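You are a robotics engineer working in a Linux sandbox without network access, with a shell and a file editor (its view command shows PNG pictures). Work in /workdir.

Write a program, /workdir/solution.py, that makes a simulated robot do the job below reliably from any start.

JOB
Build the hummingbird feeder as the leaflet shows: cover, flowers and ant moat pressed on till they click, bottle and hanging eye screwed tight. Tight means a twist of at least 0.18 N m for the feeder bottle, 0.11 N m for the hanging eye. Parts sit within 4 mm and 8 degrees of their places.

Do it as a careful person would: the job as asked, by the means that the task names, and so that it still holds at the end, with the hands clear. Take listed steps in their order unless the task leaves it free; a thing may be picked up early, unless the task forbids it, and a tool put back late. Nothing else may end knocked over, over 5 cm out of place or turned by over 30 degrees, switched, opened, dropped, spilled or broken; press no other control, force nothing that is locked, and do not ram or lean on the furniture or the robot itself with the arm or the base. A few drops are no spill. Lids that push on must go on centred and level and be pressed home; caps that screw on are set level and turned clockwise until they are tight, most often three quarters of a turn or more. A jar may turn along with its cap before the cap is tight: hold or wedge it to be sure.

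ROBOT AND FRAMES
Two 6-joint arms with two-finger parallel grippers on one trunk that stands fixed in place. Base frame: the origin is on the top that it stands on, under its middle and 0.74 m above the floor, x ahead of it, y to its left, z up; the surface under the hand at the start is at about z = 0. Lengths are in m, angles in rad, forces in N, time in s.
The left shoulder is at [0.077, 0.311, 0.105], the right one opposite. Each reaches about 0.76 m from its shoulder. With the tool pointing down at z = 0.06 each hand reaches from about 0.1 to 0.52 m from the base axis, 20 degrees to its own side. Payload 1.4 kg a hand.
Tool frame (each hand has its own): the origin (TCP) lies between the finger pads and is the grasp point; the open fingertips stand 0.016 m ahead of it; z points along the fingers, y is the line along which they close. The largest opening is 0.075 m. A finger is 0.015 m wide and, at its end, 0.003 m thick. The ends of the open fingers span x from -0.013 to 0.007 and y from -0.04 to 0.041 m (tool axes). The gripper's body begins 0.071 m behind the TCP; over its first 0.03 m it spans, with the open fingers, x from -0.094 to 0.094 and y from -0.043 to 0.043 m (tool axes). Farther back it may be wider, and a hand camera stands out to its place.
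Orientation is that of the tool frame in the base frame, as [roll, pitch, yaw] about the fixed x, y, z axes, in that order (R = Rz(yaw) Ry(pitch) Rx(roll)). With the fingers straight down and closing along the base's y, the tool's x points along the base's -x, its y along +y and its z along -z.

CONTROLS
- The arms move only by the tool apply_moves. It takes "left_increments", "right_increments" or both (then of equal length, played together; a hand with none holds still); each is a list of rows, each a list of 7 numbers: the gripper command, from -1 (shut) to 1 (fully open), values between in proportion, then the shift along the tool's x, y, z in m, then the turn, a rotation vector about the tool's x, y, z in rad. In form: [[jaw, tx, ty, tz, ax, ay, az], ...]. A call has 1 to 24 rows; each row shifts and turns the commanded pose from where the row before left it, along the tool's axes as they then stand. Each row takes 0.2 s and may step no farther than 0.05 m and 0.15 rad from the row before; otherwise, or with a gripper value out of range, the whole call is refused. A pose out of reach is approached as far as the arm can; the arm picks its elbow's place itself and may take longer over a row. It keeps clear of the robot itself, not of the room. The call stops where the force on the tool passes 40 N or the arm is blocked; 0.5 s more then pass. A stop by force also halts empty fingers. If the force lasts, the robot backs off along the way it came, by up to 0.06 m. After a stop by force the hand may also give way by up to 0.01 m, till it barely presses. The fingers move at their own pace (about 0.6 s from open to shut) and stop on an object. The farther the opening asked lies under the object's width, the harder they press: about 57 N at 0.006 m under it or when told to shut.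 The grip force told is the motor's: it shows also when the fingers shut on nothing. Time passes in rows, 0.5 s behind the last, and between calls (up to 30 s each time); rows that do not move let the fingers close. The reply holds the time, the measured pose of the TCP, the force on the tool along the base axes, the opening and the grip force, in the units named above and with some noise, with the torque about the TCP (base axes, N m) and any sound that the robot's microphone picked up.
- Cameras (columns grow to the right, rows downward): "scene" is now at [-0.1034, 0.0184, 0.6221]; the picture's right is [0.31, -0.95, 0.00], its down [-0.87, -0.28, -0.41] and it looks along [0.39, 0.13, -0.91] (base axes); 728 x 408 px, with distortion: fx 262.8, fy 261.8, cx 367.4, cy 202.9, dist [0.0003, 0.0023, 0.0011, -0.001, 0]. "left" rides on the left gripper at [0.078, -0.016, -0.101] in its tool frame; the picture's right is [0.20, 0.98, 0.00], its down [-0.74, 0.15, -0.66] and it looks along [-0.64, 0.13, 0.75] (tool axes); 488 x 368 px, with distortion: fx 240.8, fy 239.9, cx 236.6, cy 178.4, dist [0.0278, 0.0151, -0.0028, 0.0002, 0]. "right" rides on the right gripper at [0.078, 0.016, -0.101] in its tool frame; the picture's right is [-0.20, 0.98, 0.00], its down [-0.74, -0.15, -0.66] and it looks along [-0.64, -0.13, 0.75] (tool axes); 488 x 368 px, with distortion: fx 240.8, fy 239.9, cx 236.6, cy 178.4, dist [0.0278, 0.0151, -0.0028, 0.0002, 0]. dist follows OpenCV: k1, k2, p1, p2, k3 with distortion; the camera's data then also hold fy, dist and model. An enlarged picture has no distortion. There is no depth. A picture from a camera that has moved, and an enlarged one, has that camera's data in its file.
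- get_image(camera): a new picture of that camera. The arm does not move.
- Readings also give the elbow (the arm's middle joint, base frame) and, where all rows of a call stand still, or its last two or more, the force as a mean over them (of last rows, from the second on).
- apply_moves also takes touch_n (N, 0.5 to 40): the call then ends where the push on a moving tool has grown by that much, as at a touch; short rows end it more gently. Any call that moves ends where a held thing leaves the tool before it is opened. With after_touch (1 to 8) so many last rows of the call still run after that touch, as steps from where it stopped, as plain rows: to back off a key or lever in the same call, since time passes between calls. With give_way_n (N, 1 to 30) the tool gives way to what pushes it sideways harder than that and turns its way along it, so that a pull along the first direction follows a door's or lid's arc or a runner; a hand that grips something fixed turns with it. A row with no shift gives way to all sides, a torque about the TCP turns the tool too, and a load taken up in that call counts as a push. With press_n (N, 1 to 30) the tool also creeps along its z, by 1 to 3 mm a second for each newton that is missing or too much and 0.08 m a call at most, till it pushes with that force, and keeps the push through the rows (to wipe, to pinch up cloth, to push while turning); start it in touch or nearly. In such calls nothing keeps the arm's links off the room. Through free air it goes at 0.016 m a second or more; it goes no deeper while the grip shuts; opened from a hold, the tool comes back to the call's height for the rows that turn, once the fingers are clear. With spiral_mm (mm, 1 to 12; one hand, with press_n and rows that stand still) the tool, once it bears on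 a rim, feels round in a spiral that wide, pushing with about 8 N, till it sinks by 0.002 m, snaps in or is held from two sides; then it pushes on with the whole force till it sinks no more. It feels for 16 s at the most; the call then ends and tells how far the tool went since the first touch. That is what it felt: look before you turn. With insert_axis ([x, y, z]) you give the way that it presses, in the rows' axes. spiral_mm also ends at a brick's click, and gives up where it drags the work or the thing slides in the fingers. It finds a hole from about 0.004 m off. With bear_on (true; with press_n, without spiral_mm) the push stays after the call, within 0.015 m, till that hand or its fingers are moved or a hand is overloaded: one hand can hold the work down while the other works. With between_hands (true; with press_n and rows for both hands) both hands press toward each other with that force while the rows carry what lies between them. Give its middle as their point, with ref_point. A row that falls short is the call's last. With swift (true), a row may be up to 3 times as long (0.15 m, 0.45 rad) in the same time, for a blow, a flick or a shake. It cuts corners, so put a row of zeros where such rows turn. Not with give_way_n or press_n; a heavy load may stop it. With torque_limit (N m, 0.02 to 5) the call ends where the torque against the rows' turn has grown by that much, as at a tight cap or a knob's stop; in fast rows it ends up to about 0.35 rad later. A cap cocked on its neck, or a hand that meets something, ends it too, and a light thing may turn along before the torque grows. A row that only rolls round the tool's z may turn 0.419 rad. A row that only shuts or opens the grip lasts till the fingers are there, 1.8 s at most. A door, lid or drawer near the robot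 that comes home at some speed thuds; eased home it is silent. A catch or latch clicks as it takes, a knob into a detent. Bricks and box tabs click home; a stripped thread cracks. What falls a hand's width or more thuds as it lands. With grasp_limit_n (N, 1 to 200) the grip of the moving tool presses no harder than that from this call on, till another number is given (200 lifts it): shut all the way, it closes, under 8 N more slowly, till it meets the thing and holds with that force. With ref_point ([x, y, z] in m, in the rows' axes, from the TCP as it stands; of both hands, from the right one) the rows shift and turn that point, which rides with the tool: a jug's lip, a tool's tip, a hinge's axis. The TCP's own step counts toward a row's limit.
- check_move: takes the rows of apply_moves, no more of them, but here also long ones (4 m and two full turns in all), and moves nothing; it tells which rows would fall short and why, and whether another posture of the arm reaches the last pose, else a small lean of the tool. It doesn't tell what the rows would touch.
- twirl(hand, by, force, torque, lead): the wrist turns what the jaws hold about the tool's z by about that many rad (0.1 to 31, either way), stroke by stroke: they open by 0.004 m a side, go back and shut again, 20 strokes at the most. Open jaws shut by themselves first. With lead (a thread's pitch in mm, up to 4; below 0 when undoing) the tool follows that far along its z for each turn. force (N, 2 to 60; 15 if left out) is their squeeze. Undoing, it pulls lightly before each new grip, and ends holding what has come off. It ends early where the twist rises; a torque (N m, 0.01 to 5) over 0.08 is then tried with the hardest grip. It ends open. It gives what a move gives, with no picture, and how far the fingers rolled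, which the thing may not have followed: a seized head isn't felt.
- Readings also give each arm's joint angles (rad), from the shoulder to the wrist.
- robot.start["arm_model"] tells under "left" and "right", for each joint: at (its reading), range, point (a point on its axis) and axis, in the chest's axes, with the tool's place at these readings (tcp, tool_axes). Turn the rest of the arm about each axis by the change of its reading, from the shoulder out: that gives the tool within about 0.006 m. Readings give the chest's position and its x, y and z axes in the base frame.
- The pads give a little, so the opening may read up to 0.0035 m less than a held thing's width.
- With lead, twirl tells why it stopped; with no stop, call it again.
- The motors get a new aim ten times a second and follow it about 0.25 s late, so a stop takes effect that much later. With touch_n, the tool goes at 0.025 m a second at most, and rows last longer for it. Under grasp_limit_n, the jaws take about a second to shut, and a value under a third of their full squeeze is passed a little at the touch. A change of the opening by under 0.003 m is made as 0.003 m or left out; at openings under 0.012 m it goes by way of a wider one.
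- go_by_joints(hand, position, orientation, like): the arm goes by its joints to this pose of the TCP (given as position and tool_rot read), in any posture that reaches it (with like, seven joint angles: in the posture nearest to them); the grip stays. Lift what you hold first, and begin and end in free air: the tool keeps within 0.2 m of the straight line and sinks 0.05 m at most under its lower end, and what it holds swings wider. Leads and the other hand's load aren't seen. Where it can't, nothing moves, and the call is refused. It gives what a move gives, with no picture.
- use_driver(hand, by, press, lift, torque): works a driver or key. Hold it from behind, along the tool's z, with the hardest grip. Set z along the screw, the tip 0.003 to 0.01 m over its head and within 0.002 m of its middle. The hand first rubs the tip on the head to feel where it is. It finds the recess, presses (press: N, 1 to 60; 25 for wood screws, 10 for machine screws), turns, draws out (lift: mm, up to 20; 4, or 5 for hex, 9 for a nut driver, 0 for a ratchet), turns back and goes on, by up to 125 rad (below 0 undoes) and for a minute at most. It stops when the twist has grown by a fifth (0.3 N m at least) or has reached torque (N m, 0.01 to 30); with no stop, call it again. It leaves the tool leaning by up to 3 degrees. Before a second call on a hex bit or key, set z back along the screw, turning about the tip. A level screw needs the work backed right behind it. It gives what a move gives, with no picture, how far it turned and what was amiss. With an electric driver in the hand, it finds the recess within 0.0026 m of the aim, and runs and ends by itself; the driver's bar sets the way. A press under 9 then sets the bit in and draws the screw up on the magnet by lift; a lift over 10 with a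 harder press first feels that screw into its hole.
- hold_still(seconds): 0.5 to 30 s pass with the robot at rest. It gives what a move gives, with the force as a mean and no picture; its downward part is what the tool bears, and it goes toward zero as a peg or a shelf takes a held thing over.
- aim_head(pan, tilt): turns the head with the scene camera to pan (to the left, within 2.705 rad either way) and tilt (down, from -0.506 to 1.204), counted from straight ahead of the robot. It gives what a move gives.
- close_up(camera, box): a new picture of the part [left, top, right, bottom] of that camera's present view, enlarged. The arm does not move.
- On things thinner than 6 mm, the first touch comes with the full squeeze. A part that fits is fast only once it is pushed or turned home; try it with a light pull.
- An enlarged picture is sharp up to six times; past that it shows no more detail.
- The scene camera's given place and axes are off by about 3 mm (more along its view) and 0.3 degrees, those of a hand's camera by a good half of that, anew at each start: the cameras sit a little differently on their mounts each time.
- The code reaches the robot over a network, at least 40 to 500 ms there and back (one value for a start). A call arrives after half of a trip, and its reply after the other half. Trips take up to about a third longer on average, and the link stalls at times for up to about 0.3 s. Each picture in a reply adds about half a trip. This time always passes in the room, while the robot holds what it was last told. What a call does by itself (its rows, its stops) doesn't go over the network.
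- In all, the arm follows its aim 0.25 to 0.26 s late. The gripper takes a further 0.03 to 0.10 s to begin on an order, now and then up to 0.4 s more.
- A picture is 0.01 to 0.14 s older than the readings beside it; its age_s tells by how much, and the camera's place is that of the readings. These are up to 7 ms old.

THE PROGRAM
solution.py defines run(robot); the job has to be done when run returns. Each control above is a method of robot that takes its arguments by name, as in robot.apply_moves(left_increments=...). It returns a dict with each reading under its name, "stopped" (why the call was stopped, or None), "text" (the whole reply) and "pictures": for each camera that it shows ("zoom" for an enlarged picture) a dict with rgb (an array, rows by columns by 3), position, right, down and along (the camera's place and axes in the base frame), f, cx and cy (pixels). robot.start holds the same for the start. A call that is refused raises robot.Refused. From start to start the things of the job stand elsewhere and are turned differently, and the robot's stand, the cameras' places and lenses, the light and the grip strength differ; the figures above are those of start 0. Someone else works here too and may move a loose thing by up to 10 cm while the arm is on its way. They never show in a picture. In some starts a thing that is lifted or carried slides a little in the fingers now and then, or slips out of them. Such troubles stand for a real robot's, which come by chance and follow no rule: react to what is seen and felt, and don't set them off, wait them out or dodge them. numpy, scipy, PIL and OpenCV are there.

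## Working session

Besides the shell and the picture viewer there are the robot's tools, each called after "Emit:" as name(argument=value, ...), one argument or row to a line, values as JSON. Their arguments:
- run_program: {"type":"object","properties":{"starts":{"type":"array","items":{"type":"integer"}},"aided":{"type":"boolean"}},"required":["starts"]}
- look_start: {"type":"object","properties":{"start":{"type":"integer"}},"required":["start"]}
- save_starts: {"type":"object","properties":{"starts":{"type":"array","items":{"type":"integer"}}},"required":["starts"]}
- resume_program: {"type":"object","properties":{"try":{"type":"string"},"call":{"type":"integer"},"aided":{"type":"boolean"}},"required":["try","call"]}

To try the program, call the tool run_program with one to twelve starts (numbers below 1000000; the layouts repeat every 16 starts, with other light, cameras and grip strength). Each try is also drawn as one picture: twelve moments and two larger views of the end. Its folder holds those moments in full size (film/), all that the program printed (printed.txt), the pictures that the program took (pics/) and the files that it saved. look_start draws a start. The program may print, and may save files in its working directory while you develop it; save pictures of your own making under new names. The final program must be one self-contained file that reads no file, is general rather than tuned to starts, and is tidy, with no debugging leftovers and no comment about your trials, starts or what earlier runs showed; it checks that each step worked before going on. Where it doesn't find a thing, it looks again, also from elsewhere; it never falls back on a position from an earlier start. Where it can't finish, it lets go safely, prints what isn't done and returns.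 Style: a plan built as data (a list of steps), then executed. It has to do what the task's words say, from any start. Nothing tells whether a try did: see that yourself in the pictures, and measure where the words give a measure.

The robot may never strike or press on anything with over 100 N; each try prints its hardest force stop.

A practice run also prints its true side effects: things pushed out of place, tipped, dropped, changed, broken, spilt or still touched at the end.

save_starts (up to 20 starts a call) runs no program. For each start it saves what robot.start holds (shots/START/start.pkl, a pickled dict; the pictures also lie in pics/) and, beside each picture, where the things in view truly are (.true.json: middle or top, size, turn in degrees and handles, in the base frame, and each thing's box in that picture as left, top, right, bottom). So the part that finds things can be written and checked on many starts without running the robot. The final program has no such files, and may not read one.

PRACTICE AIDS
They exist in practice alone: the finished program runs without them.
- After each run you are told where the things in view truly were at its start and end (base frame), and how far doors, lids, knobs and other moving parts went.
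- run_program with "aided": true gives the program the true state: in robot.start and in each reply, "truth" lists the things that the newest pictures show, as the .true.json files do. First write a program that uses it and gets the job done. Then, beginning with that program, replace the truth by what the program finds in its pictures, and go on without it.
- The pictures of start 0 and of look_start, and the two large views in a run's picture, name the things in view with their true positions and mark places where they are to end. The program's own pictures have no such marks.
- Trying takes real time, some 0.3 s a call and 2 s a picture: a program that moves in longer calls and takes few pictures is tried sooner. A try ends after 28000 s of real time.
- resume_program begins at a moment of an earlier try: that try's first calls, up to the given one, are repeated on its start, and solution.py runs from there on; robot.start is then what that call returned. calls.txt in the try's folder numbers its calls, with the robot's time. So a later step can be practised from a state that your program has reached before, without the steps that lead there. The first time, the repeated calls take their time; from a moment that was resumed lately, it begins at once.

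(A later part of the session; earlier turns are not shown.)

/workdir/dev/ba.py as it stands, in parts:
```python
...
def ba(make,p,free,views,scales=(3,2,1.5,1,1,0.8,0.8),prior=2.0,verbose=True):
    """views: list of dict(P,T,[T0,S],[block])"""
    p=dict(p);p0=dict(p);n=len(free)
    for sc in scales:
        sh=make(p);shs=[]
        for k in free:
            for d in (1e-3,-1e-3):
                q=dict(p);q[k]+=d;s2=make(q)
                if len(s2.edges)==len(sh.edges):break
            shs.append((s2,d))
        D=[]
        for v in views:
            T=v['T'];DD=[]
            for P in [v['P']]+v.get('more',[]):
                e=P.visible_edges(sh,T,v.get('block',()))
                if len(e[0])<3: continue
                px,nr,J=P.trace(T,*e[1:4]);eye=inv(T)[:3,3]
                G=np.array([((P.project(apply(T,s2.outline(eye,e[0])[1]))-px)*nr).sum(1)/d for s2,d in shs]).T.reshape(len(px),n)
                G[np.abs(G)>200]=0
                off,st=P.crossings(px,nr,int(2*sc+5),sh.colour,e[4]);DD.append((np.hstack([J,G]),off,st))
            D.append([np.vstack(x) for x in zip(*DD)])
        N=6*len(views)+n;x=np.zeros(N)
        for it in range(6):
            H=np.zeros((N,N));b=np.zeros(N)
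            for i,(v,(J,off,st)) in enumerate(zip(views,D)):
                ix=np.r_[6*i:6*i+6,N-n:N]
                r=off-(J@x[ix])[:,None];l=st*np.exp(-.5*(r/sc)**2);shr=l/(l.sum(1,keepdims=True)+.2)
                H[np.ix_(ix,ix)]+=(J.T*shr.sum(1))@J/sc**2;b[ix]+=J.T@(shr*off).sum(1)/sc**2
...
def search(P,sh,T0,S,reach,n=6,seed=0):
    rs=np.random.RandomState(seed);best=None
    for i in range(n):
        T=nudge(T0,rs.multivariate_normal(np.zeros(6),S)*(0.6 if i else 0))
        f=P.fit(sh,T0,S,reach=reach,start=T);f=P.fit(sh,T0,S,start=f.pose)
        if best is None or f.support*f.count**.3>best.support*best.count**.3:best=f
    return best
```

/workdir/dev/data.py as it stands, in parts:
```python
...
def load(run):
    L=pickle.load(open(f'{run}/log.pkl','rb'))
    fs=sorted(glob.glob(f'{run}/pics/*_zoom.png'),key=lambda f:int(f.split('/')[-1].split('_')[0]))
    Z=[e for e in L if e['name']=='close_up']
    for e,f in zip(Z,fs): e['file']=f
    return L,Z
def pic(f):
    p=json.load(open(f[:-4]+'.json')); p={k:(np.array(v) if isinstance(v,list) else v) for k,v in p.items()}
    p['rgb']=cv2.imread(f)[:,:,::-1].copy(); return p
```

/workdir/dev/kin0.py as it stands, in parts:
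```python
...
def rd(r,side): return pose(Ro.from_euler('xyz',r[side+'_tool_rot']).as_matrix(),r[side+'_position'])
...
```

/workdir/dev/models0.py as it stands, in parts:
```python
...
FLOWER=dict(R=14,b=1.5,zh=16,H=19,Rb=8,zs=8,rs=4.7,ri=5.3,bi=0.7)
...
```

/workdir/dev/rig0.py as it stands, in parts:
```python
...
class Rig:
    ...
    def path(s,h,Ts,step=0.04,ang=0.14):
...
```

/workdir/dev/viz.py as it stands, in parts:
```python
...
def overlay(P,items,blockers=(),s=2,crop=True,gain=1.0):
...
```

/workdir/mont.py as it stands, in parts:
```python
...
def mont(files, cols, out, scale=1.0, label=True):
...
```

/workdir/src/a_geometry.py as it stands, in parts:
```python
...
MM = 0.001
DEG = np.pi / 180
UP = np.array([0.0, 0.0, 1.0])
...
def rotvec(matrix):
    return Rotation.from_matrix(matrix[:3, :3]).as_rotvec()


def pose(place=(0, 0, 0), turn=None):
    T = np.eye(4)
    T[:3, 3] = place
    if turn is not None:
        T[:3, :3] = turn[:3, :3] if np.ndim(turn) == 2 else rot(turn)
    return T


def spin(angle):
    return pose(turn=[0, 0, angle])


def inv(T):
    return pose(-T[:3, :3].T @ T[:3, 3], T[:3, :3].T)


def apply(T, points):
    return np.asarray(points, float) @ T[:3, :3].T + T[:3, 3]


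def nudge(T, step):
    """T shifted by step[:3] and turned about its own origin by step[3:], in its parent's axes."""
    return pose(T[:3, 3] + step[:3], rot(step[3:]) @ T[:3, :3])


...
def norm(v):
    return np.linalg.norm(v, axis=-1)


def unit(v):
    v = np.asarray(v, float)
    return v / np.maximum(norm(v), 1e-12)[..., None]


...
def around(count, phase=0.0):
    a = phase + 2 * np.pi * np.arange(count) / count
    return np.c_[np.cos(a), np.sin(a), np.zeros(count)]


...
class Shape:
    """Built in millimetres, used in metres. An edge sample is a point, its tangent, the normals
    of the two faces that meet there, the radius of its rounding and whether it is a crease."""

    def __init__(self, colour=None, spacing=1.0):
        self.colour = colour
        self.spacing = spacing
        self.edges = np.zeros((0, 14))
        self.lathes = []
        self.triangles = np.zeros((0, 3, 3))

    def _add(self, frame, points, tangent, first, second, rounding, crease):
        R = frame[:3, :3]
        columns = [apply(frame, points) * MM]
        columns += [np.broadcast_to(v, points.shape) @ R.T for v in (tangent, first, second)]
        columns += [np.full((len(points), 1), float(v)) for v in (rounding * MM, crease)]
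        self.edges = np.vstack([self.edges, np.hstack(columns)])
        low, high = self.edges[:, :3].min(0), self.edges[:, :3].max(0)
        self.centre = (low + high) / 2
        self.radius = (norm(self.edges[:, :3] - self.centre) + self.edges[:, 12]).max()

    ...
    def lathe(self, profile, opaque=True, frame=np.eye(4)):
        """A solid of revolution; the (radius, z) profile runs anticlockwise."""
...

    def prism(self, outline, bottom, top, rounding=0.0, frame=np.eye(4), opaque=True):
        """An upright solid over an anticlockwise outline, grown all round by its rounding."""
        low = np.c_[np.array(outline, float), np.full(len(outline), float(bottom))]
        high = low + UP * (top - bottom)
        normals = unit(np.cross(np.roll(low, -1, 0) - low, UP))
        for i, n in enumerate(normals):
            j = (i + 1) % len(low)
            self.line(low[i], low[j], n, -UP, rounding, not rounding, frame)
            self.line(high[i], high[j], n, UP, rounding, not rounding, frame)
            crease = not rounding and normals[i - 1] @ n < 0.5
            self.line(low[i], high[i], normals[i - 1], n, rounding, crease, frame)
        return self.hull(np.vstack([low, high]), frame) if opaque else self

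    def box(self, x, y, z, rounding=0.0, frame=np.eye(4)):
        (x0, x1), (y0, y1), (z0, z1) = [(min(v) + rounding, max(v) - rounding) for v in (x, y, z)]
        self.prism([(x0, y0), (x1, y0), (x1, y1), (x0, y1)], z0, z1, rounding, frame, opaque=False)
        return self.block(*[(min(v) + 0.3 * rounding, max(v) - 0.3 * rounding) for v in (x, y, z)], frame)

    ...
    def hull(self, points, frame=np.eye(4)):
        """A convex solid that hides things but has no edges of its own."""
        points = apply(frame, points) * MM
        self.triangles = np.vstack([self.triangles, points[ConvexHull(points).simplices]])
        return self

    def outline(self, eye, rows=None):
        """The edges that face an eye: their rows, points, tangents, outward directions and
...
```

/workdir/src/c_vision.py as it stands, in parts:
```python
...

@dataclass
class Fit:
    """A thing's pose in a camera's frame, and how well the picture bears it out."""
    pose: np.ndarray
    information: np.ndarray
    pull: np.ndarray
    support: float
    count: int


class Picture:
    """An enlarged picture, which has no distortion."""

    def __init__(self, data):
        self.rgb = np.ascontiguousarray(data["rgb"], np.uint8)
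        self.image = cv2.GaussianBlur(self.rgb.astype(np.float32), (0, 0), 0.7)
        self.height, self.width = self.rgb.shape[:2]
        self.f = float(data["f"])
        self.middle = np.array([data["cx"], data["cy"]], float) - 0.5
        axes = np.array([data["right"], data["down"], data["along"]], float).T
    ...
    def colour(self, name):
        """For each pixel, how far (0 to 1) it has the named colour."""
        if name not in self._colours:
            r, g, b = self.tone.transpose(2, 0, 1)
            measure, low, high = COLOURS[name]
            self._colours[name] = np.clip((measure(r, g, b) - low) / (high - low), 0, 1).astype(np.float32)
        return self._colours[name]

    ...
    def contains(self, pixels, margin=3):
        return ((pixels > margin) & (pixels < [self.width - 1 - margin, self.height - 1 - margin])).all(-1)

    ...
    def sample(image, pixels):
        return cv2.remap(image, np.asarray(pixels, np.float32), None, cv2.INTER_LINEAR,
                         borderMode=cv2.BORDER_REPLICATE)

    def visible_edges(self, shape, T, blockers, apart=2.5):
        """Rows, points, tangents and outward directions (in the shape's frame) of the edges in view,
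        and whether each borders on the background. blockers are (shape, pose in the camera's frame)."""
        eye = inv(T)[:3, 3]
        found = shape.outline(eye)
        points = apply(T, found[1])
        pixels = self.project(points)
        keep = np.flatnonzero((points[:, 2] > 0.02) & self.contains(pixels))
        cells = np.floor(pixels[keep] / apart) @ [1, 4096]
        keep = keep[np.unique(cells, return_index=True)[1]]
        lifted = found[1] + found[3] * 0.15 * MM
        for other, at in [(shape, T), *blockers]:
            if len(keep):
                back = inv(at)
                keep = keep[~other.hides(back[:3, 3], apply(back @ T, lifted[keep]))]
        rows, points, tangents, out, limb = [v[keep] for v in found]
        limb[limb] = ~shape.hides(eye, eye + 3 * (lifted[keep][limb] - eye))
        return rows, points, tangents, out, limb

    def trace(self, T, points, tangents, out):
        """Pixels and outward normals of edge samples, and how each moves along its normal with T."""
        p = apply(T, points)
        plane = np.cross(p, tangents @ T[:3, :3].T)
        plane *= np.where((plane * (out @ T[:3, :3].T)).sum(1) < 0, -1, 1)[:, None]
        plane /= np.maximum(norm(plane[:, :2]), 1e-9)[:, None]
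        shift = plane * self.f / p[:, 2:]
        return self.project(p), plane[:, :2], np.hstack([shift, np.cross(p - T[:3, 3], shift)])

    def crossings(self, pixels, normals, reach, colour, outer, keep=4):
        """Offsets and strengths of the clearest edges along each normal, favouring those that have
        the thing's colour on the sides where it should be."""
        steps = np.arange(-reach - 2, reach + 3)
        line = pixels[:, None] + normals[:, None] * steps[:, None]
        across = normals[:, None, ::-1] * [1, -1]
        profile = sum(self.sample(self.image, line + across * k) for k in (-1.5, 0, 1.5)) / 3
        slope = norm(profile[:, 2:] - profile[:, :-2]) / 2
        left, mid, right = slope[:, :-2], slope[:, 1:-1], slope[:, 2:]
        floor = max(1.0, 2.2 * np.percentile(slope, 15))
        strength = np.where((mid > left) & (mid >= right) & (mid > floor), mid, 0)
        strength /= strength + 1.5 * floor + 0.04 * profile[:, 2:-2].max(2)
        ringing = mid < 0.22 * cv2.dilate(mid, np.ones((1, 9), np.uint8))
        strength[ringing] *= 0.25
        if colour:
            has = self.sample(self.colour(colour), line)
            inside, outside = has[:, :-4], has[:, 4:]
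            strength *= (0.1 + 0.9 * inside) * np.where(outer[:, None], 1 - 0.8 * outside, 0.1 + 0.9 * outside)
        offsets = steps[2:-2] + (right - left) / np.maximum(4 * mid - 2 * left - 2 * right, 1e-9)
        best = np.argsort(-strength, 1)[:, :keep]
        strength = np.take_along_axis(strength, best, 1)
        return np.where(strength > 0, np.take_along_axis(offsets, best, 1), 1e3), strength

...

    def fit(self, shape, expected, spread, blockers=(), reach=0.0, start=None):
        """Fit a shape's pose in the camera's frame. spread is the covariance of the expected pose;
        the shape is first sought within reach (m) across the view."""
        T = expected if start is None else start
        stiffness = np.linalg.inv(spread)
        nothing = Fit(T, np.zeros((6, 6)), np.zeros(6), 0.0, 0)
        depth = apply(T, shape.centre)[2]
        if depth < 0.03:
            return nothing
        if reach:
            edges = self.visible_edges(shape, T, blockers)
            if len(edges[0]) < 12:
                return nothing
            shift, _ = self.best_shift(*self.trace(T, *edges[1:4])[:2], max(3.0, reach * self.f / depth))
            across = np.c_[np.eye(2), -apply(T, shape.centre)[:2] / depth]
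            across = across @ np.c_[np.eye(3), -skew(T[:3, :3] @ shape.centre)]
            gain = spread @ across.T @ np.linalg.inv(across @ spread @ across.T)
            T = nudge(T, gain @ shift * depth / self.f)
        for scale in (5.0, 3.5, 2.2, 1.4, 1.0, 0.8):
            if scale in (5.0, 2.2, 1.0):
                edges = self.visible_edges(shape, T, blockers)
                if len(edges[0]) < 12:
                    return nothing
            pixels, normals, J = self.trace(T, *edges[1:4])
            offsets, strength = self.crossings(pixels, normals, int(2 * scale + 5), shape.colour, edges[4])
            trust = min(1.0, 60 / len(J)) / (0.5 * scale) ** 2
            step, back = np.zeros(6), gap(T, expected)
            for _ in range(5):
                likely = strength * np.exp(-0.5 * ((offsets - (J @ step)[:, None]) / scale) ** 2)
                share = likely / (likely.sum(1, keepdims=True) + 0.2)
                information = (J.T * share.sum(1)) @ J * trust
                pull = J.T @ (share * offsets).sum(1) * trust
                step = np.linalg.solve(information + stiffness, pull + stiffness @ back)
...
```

```bash
cd /workdir && python3 - <<'E'
import re
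s=open('src/a_geometry.py').read()
old=s[s.index('    def prism(self'):s.index('    def box(self')]
new='''    def loft(self, rings, rounding=0.0, frame=np.eye(4), opaque=True, creased=True):
        """A solid through anticlockwise rings of corners, lowest first, grown by its rounding."""
        rings = np.array(rings, float)
        creased = creased and not rounding
        for k, (low, high) in enumerate(zip(rings, rings[1:])):
            normals = unit(np.cross(np.roll(low, -1, 0) - low, high - low))
            for i, n in enumerate(normals):
                j = (i + 1) % len(low)
                if k == 0:
                    self.line(low[i], low[j], n, -UP, rounding, creased, frame)
                if k == len(rings) - 2:
                    self.line(high[i], high[j], n, UP, rounding, creased, frame)
                crease = creased and normals[i - 1] @ n < 0.5
                self.line(low[i], high[i], normals[i - 1], n, rounding, crease, frame)
            if opaque:
                self.hull(np.vstack([low, high]), frame)
        return self

    def prism(self, outline, bottom, top, rounding=0.0, frame=np.eye(4), opaque=True):
        return self.loft([[(x, y, z) for x, y in outline] for z in (bottom, top)], rounding, frame, opaque)

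    def rod(self, a, b, radius, across):
        """A round bar; across is any direction square to it."""
        sides = around(4)[:, :2] @ [across, unit(np.cross(np.subtract(b, a), across))]
        for i in range(4):
            self.line(a, b, sides[i - 1], sides[i], radius, False)
        corners = around(8)[:, :2] @ sides[:2] * radius * 0.97
        return self.hull(np.vstack([corners + a, corners + b])) if radius > 1 else self

'''
s=s.replace(old,new)
s=s.replace('''of the two faces that meet there, the radius of its rounding and whether it is a crease."""''','''of the two faces that meet there, the radius of its rounding, whether it is a crease and
    whether it has the shape's colour."""''')
s=s.replace("self.edges = np.zeros((0, 14))","self.edges = np.zeros((0, 15))")
s=s.replace("for v in (rounding * MM, crease)]","for v in (rounding * MM, crease, bool(self.colour))]")
open('src/a_geometry.py','w').write(s)

s=open('src/c_vision.py').read()
s=s.replace('''class Picture:
    """An enl''','''@dataclass
class Edges:
    """The edge samples in view, in the shape's frame. An outer one borders on the background."""
    rows: np.ndarray
    points: np.ndarray
    tangents: np.ndarray
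    out: np.ndarray
    outer: np.ndarray


class Picture:
    """An enl''')
s=s.replace('''        """Rows, points, tangents and outward directions (in the shape's frame) of the edges in view,
        and whether each borders on the background. blockers are (shape, pose in the camera's frame)."""''','''        """T is the shape's pose in the camera's frame; blockers are other shapes with such poses."""''')
s=s.replace("        return rows, points, tangents, out, limb\n\n    def trace(self, T, points, tangents, out):","        return Edges(rows, points, tangents, out, limb)\n\n    def trace(self, T, edges):")
s=s.replace("p = apply(T, points)\n        plane = np.cross(p, tangents @","p = apply(T, edges.points)\n        plane = np.cross(p, edges.tangents @").replace("(plane * (out @","(plane * (edges.out @")
old=s[s.index('    def crossings(self'):s.index('    def fit(self')]
new='''    def tint(self, shape, edges, spots, step):
        """How well the colours a step inside and outside of spots suit each edge sample."""
        if not shape.colour:
            return 1.0
        inside, outside = [self.sample(self.colour(shape.colour), spots + step[:, None] * k) for k in (-1, 1)]
        beyond = np.where(edges.outer[:, None], 1 - 0.8 * outside, 0.1 + 0.9 * outside)
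        return np.where(shape.edges[edges.rows, 14:] > 0, (0.1 + 0.9 * inside) * beyond, 1.0)

    def crossings(self, shape, edges, pixels, normals, reach, keep=4):
        """Offsets and strengths of the clearest edges along each sample's normal."""
        steps = np.arange(-reach - 2, reach + 3)
        line = pixels[:, None] + normals[:, None] * steps[:, None]
        across = normals[:, None, ::-1] * [1, -1]
        profile = sum(self.sample(self.image, line + across * k) for k in (-1.5, 0, 1.5)) / 3
        slope = norm(profile[:, 2:] - profile[:, :-2]) / 2
        left, mid, right = slope[:, :-2], slope[:, 1:-1], slope[:, 2:]
        floor = max(1.0, 2.2 * np.percentile(slope, 15))
        strength = np.where((mid > left) & (mid >= right) & (mid > floor), mid, 0)
        strength /= strength + 1.5 * floor + 0.04 * profile[:, 2:-2].max(2)
        ringing = mid < 0.22 * cv2.dilate(mid, np.ones((1, 9), np.uint8))
        strength[ringing] *= 0.25
        strength = strength * self.tint(shape, edges, line[:, 2:-2], 2 * normals)
        offsets = steps[2:-2] + (right - left) / np.maximum(4 * mid - 2 * left - 2 * right, 1e-9)
        best = np.argsort(-strength, 1)[:, :keep]
        strength = np.take_along_axis(strength, best, 1)
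        return np.where(strength > 0, np.take_along_axis(offsets, best, 1), 1e3), strength

    def best_shift(self, shape, T, blockers, reach):
        """The shift (pixels) within reach that lays a shape best on the picture's edges, and its score."""
        step = max(1.0, reach / 14)
        edges = self.visible_edges(shape, T, blockers, max(2.5, shape.radius * self.f / T[2, 3] / 25))
        if len(edges.rows) < 12:
            return np.zeros(2), 0.0
        pixels, normals, _ = self.trace(T, edges)
        tone = cv2.GaussianBlur(self.tone, (0, 0), 0.6 * step)
        gx, gy = [cv2.Sobel(tone, cv2.CV_32F, *d, scale=step / 8) for d in ((1, 0), (0, 1))]
        tensor = np.dstack([(gx * gx).sum(2), (gx * gy).sum(2), (gy * gy).sum(2)])
        tensor /= (tensor[..., 0] + tensor[..., 2] + 0.06 ** 2)[..., None]
        ticks = np.arange(-round(reach / step), round(reach / step) + 1) * step
        shifts = np.array(list(itertools.product(ticks, ticks)))
        spots = pixels[:, None] + shifts
        nx, ny = normals.T
        seen = self.sample(tensor, spots) * np.c_[nx * nx - ny * ny, 4 * nx * ny, ny * ny - nx * nx][:, None]
        seen = seen.sum(2).clip(0) * self.contains(spots, 0)
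        score = (seen * self.tint(shape, edges, spots, (1 + step) * normals)).mean(0)
        best = np.argmax(score * (1 - 0.1 * (norm(shifts) / reach) ** 2))
        return shifts[best], score[best]

'''
s=s.replace(old,new)
s=s.replace('''            edges = self.visible_edges(shape, T, blockers)
            if len(edges[0]) < 12:
                return nothing
            shift, _ = self.best_shift(*self.trace(T, *edges[1:4])[:2], max(3.0, reach * self.f / depth))''','''            shift, _ = self.best_shift(shape, T, blockers, max(3.0, reach * self.f / depth))''')
s=s.replace("if len(edges[0]) < 12:","if len(edges.rows) < 12:").replace("self.trace(T, *edges[1:4])","self.trace(T, edges)").replace("self.crossings(pixels, normals, int(2 * scale + 5), shape.colour, edges[4])","self.crossings(shape, edges, pixels, normals, int(2 * scale + 5))")
open('src/c_vision.py','w').write(s)
s=open('dev/ba.py').read()
s=s.replace("len(e[0])","len(e.rows)").replace("P.trace(T,*e[1:4])","P.trace(T,e)").replace("outline(eye,e[0])","outline(eye,e.rows)").replace("P.crossings(px,nr,int(2*sc+5),sh.colour,e[4])","P.crossings(sh,e,px,nr,int(2*sc+5))")
s=s.replace("sh=make(p);shs=[]\n        for k in free:\n            for d in (1e-3,-1e-3):\n                q=dict(p);q[k]+=d;s2=make(q)\n                if len(s2.edges)==len(sh.edges):break\n            shs.append((s2,d))\n        D=[]\n        for v in views:\n",
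"cache={}\n        D=[]\n        for v in views:\n            a=v.get('arg',())\n            if a not in cache:\n                sh=make(p,*a);shs=[]\n                for k in free:\n                    for d in (1e-3,-1e-3):\n                        q=dict(p);q[k]+=d;s2=make(q,*a)\n                        if len(s2.edges)==len(sh.edges):break\n                    shs.append((s2,d))\n                cache[a]=sh,shs\n            sh,shs=cache[a]\n")
open('dev/ba.py','w').write(s)
s=open('dev/viz.py').read().replace("e[1]","e.points").replace("e[4]","e.outer");open('dev/viz.py','w').write(s)
E
cat >> dev/models0.py <<'E'
def bottle(p):
    s=Shape(None,1.0).lathe([(0,0),(p['rn'],0),(p['rn'],p['zn']),(0,p['zn'])]).lathe([(0,p['zt']),(p['rs'],p['zt']),(p['rs'],p['H']-p['c']),(p['rs']-p['c'],p['H']),(0,p['H'])])
    s.lathe([(p['R']-.01,p['z0']-.1),(p['R'],p['z0']),(p['R'],p['z1']),(p['R']-.01,p['z1']+.1)],opaque=False)
    e=s.edges;s.edges=e[(np.abs(e[:,5])>.5)|(norm(e[:,:2])<0.02)]
    s.colour='red'
    for k in ('za','zb','zc'):
        o=around(60)*p['Rr']+UP*p[k]
        for a,b in zip(o,np.roll(o,-1,0)): s.rod(a,b,p['w'],UP)
    return s
BOTTLE=dict(R=28,Rr=28,rn=14.5,zn=22,zt=97,rs=6,H=109,c=1,z0=40,z1=82,za=48,zb=62,zc=76,w=0.5)
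def eye(p):
    s=Shape(None,0.7).lathe([(0,0),(p['rs'],0),(p['rs'],p['z0']),(p['R'],p['z0']),(p['R'],p['z1']),(0,p['z1'])])
    o=around(12)[:,[0,2,1]]*p['Rr']+UP*p['zc']
    for a,b in zip(o,np.roll(o,-1,0)): s.rod(a,b,p['w'],np.array([0,1.,0]))
    return s
EYE=dict(rs=4,z0=8,z1=13,R=8,Rr=13.6,zc=28.5,w=2.9)
def fingers(p,w):
    s=Shape(None,0.7)
    for g in (1,-1):
        rings=[]
        for z,far,near,a,b in ((-40,p['f2'],p['n2'],p['i2'],p['o2']),(p['zk'],p['f1'],p['n1'],p['i1'],p['o1']),(16,-p['n0'],p['n0'],p['i0'],p['o0'])):
            y0,y1=sorted((g*(w/2+a),g*(w/2+b)));rings.append([(far,y0,z),(near,y0,z),(near,y1,z),(far,y1,z)])
        s.loft(rings,creased=False)
    s.edges=s.edges[s.edges[:,2]>-0.038]
    return s
FING=dict(f2=-35,n2=6.5,i2=3,o2=23,zk=-13,f1=-17,n1=6.5,i1=1,o1=7,n0=6,i0=0,o0=2.2)
E
cat > tmp/a.py <<'E'
import sys;sys.path[:0]=['/workdir/dev']
from models0 import *
from ba import *
import kin0
L,Z=load('runs/005_start0');th={}
for t in L[0]['reply']['truth']: th.setdefault(t['name'].split()[-1],[]).append(t)
ims=[];R={}
def add(im): ims.append(cv2.resize(im,None,fx=380/max(im.shape),fy=380/max(im.shape),interpolation=cv2.INTER_AREA))
board=Shape().box((-100,100),(-100,100),(-20,0))
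for tag,key,ix,make,p,fix,zb in (('flower','port',3,flower,FLOWER,['R','H','rs'],7.5),('eye','eye',0,eye,EYE,['R','rs','zc'],7.5),('bottle','bottle',0,bottle,BOTTLE,['R','H','z0','z1'],9)):
    t=th[key][ix];W=pose([*t['centre'][:2],t['foot_top_z'][0]])@spin(t['yaw']*DEG);sh=make(p)
    V=[]
    for e in Z:
        if e['tag']==tag and '108' not in e['file']:
            P=Picture(pic(e['file']));Tr=pose(apply(P.told,[0,0,0.128]))
            T0=inv(nudge(Tr,np.array([2,3,9,70,55,0])*1e-3)@inv(Tr)@P.told)@W
            sh.edges=sh.edges[sh.edges[:,2]>zb*MM]
            f=search(P,sh,T0,np.diag([0.006]*3+[0.04]*3)**2,0.025,10);V.append(dict(P=P,T=f.pose,e=e,block=[(board,f.pose@pose([0,0,zb*MM]))]))
    print(tag);p=ba(make,p,[k for k in p if k not in fix],V,scales=(8,6,5,4,3,2,1.5,1.5,1,1),prior=1);R[tag]=(p,V)
    for v in V[:2]: add(overlay(v['P'],[(make(p),v['T'])],v['block'],s=1.3,gain=1.3))
st=pickle.load(open(f'shots/0/start.pkl','rb'));M=inv(kin0.rd(st,'left'))@Picture(st['pictures']['left']).told
V=[dict(P=Picture(pic(f'runs/005_start0/pics/{n}_zoom.png')),T=inv(M)@pose([-.0016,0,.003]),S=np.diag([.003]*3+[.002]*3)**2,arg=(w,)) for n,w in (('057',75),('069',75),('063',75),('070',75),('080',38),('081',38),('074',0),('076',0),('086',0),('087',0))]
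for v in V:v['T0']=v['T']
p=ba(fingers,FING,list(FING),V,scales=(5,4,3,2,1.5,1,1),prior=3)
for v in V: print((M@v['T'])[:3,3]*1e3,rotvec(M@v['T'])*1e3)
for v in (V[1],V[5]): add(overlay(v['P'],[(fingers(p,*v['arg']),v['T'])],s=1.6,gain=1.5))
mont(ims,4,'tmp/a.png')
E
export OMP_NUM_THREADS=1; time python3 tmp/a.py
```

```text
flower
b=1.59(0.01) zh=17.10(0.03) Rb=7.39(0.04) zs=8.95(0.07) ri=3.16(0.05) bi=-0.44(0.04)
sup [0.8  0.75]
eye
z0=10.05(0.12) z1=14.18(0.09) Rr=13.27(0.06) w=2.83(0.02)
sup [0.93 0.98]
bottle
Rr=28.61(0.05) rn=14.85(0.05) zn=21.25(0.18) zt=98.61(0.14) rs=5.98(0.04) c=0.10(0.07) za=48.35(0.13) zb=64.56(0.10) zc=80.94(0.09) w=0.50(0.01)
sup [0.64 0.42 0.41]
f2=-52.12(0.52) n2=7.14(0.23) i2=1.35(0.04) o2=17.91(0.16) zk=-11.50(0.28) f1=-28.43(0.32) n1=6.48(0.15) i1=-0.42(0.03) o1=6.41(0.06) n0=5.81(0.10) i0=-0.84(0.04) o0=1.72(0.03)
sup [0.98 0.98 0.96 0.97 0.98 0.89 0.86 0.84 0.86 0.87]
[ 0.25 -0.58  0.08] [ 1.2   0.85 -0.33]
[ 0.21 -0.59  0.04] [ 0.53  0.55 -0.2 ]
[ 0.23 -0.59  0.15] [-0.87 -0.12 -0.14]
[-0.08 -0.64 -0.15] [-1.85  0.8   1.83]
[ 2.32 -1.05 -3.24] [-0.36 -0.72  0.05]
[ 1.99 -1.02 -2.32] [-1.93 -0.62 -1.51]
[-0.96 -0.37  1.98] [-0.2   0.06  0.37]
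[ 0.28 -0.71  0.25] [ 0.4  -0.21 -0.18]
[-1.49 -0.26  2.89] [ 0.16 -0.09  0.  ]
[-0.13 -0.66  0.83] [ 1.87  0.68 -0.26]
real	2m15.182s
user	2m14.849s
sys	0m0.520s
```

View /workdir/tmp/a.png

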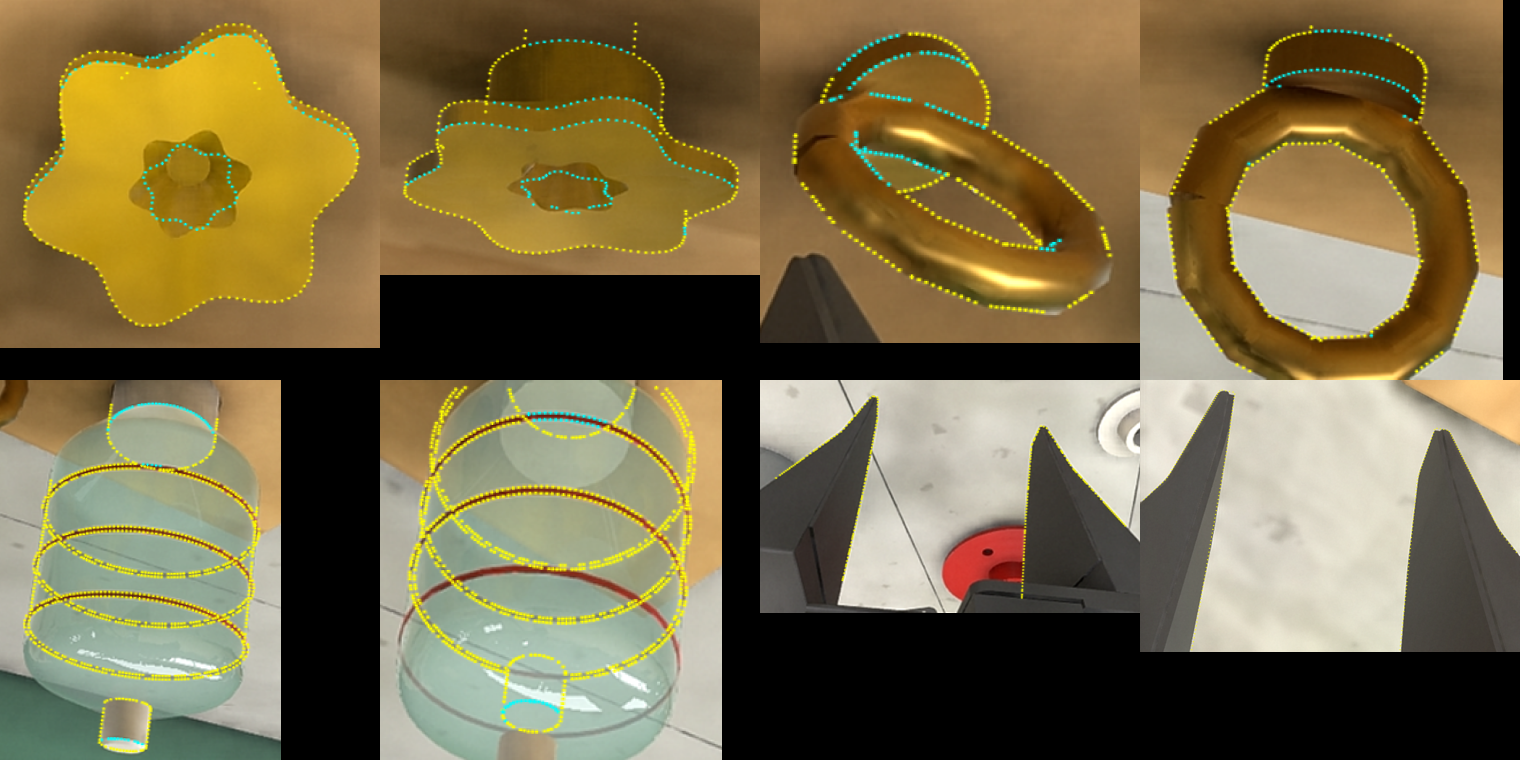

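```bash
cd /workdir && df -h . | tail -1 && python3 - <<'E'
import sys,pickle;sys.path[:0]=['/workdir/dev']
from models0 import *
R=pickle.load(open('tmp/parts.pkl','rb'))
for k in ('valve','cover','moat','ring','perch'): print(k,{a:round(float(b),2) for a,b in R[k][0].items()})
import glob,json
for s in (0,1,3,7,11,15):
    T=json.load(open(glob.glob(f'shots/{s}/pics/*scene.true.json')[0]));T=T['things'] if isinstance(T,dict) and 'things' in T else T
    print(s,[(t['name'].split()[-1],*[int(v*1000) for v in t['centre'][:2]],t['yaw']) for t in T])
E
```

```text
/dev/vda        252G  1.7G   80G   3% /
valve {'R': 27.0, 't': 3.86, 'Rh': 14.01, 'H': 17.91, 'r': 9.33, 'c': 0.77}
cover {'R': 66.5, 'zb': 8.0, 'zt': 10.0, 'Rc': 20.95, 'rc': 15.19, 'c': 1.07, 'H': 28.0, 'zf': 10.7, 'rf': 8.96, 'rh': 5.1, 'Rh': 42.04}
moat {'R': 25.0, 'Rs': 12.5, 'zs': 14.64, 'H': 33.0, 'Ri': 22.08, 'zf': 16.05, 'Rb': 9.05, 'Hb': 33.76, 'r': 4.31, 'c': -0.07}
ring {'R': 14.5, 'r': 9.05, 'H': 3.93}
perch {'L': 38.76, 'xb': 32.0, 'wb': 22.0, 'hb': 9.68, 'rb': 1.72, 'ws': 2.66, 'hs': 9.52, 'rs': -0.05, 'xf': 5.74, 'wf': 6.91, 'hf': 9.77, 'rf': 0.59}
0 [('valve', 293, 4, -90.0), ('perch', 400, -11, 173.0), ('perch', 342, -76, 175.0), ('perch', 416, -151, -162.0), ('perch', 321, -217, 159.0), ('ring', 371, 363, -96.0), ('cover', 187, -142, -113.0), ('port', 312, 512, -96.0), ('port', 306, 457, -96.0), ('port', 300, 403, -96.0), ('port', 294, 348, -96.0), ('bottle', 384, 477, -96.0), ('moat', 287, -311, -99.0), ('eye', 378, 422, -96.0), ('board', 349, 433, -96.0), ('dish', 288, 150, -90.0)]
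1 [('valve', 146, 224, -91.0), ('perch', 218, 104, -164.0), ('perch', 296, -50, 167.0), ('perch', 433, 39, 149.0), ('perch', 332, -174, 170.0), ('cover', 152, -47, -66.0), ('port', 225, 605, -91.0), ('port', 224, 550, -91.0), ('port', 223, 495, -91.0), ('bottle', 300, 576, -91.0), ('moat', 184, -195, -102.0), ('eye', 299, 521, -91.0), ('leaflet', 543, 352, -93.0), ('dish', 288, 250, -90.0), ('board', 269, 529, -91.0)]
3 [('valve', 174, -24, -91.0), ('perch', 285, -18, 172.0), ('perch', 426, -33, -159.0), ('perch', 321, -116, 180.0), ('perch', 364, -256, -171.0), ('ring', 265, 335, -78.0), ('cover', 171, -151, -100.0), ('port', 185, 351, -78.0), ('port', 196, 297, -78.0), ('bottle', 242, 447, -78.0), ('moat', 237, -309, -66.0), ('eye', 253, 393, -78.0), ('board', 222, 394, -78.0), ('dish', 288, 150, -90.0), ('leaflet', 554, 248, -89.0)]
7 [('valve', 84, 66, -103.0), ('perch', 357, -22, -173.0), ('perch', 222, 9, 172.0), ('perch', 352, -131, 163.0), ('perch', 472, -145, -166.0), ('ring', 291, 348, -105.0), ('cover', 195, -130, -101.0), ('port', 255, 504, -105.0), ('port', 241, 451, -105.0), ('port', 227, 398, -105.0), ('port', 212, 345, -105.0), ('bottle', 320, 458, -105.0), ('moat', 218, -270, -85.0), ('eye', 306, 405, -105.0), ('board', 279, 420, -105.0), ('dish', 288, 150, -90.0)]
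11 [('valve', 201, -5, -90.0), ('perch', 371, -29, 168.0), ('perch', 300, 8, 146.0), ('perch', 393, -127, 163.0), ('perch', 382, -262, -144.0), ('ring', 287, 353, -71.0), ('cover', 163, -125, -94.0), ('port', 188, 411, -71.0), ('port', 206, 359, -71.0), ('port', 224, 307, -71.0), ('bottle', 250, 461, -71.0), ('moat', 222, -272, -79.0), ('eye', 268, 409, -71.0), ('board', 237, 406, -71.0), ('leaflet', 501, 268, -81.0), ('dish', 238, 150, -90.0)]
15 [('valve', 194, 198, -113.0), ('perch', 334, 39, 142.0), ('perch', 243, 95, 130.0), ('perch', 187, -105, 144.0), ('perch', 233, -192, 107.0), ('ring', 528, 358, -130.0), ('cover', 161, 23, -135.0), ('port', 561, 516, -130.0), ('port', 526, 473, -130.0), ('port', 491, 431, -130.0), ('port', 455, 389, -130.0), ('bottle', 601, 446, -130.0), ('moat', 83, -84, -96.0), ('eye', 566, 404, -130.0), ('dish', 380, 185, -135.0), ('board', 548, 429, -130.0)]
```

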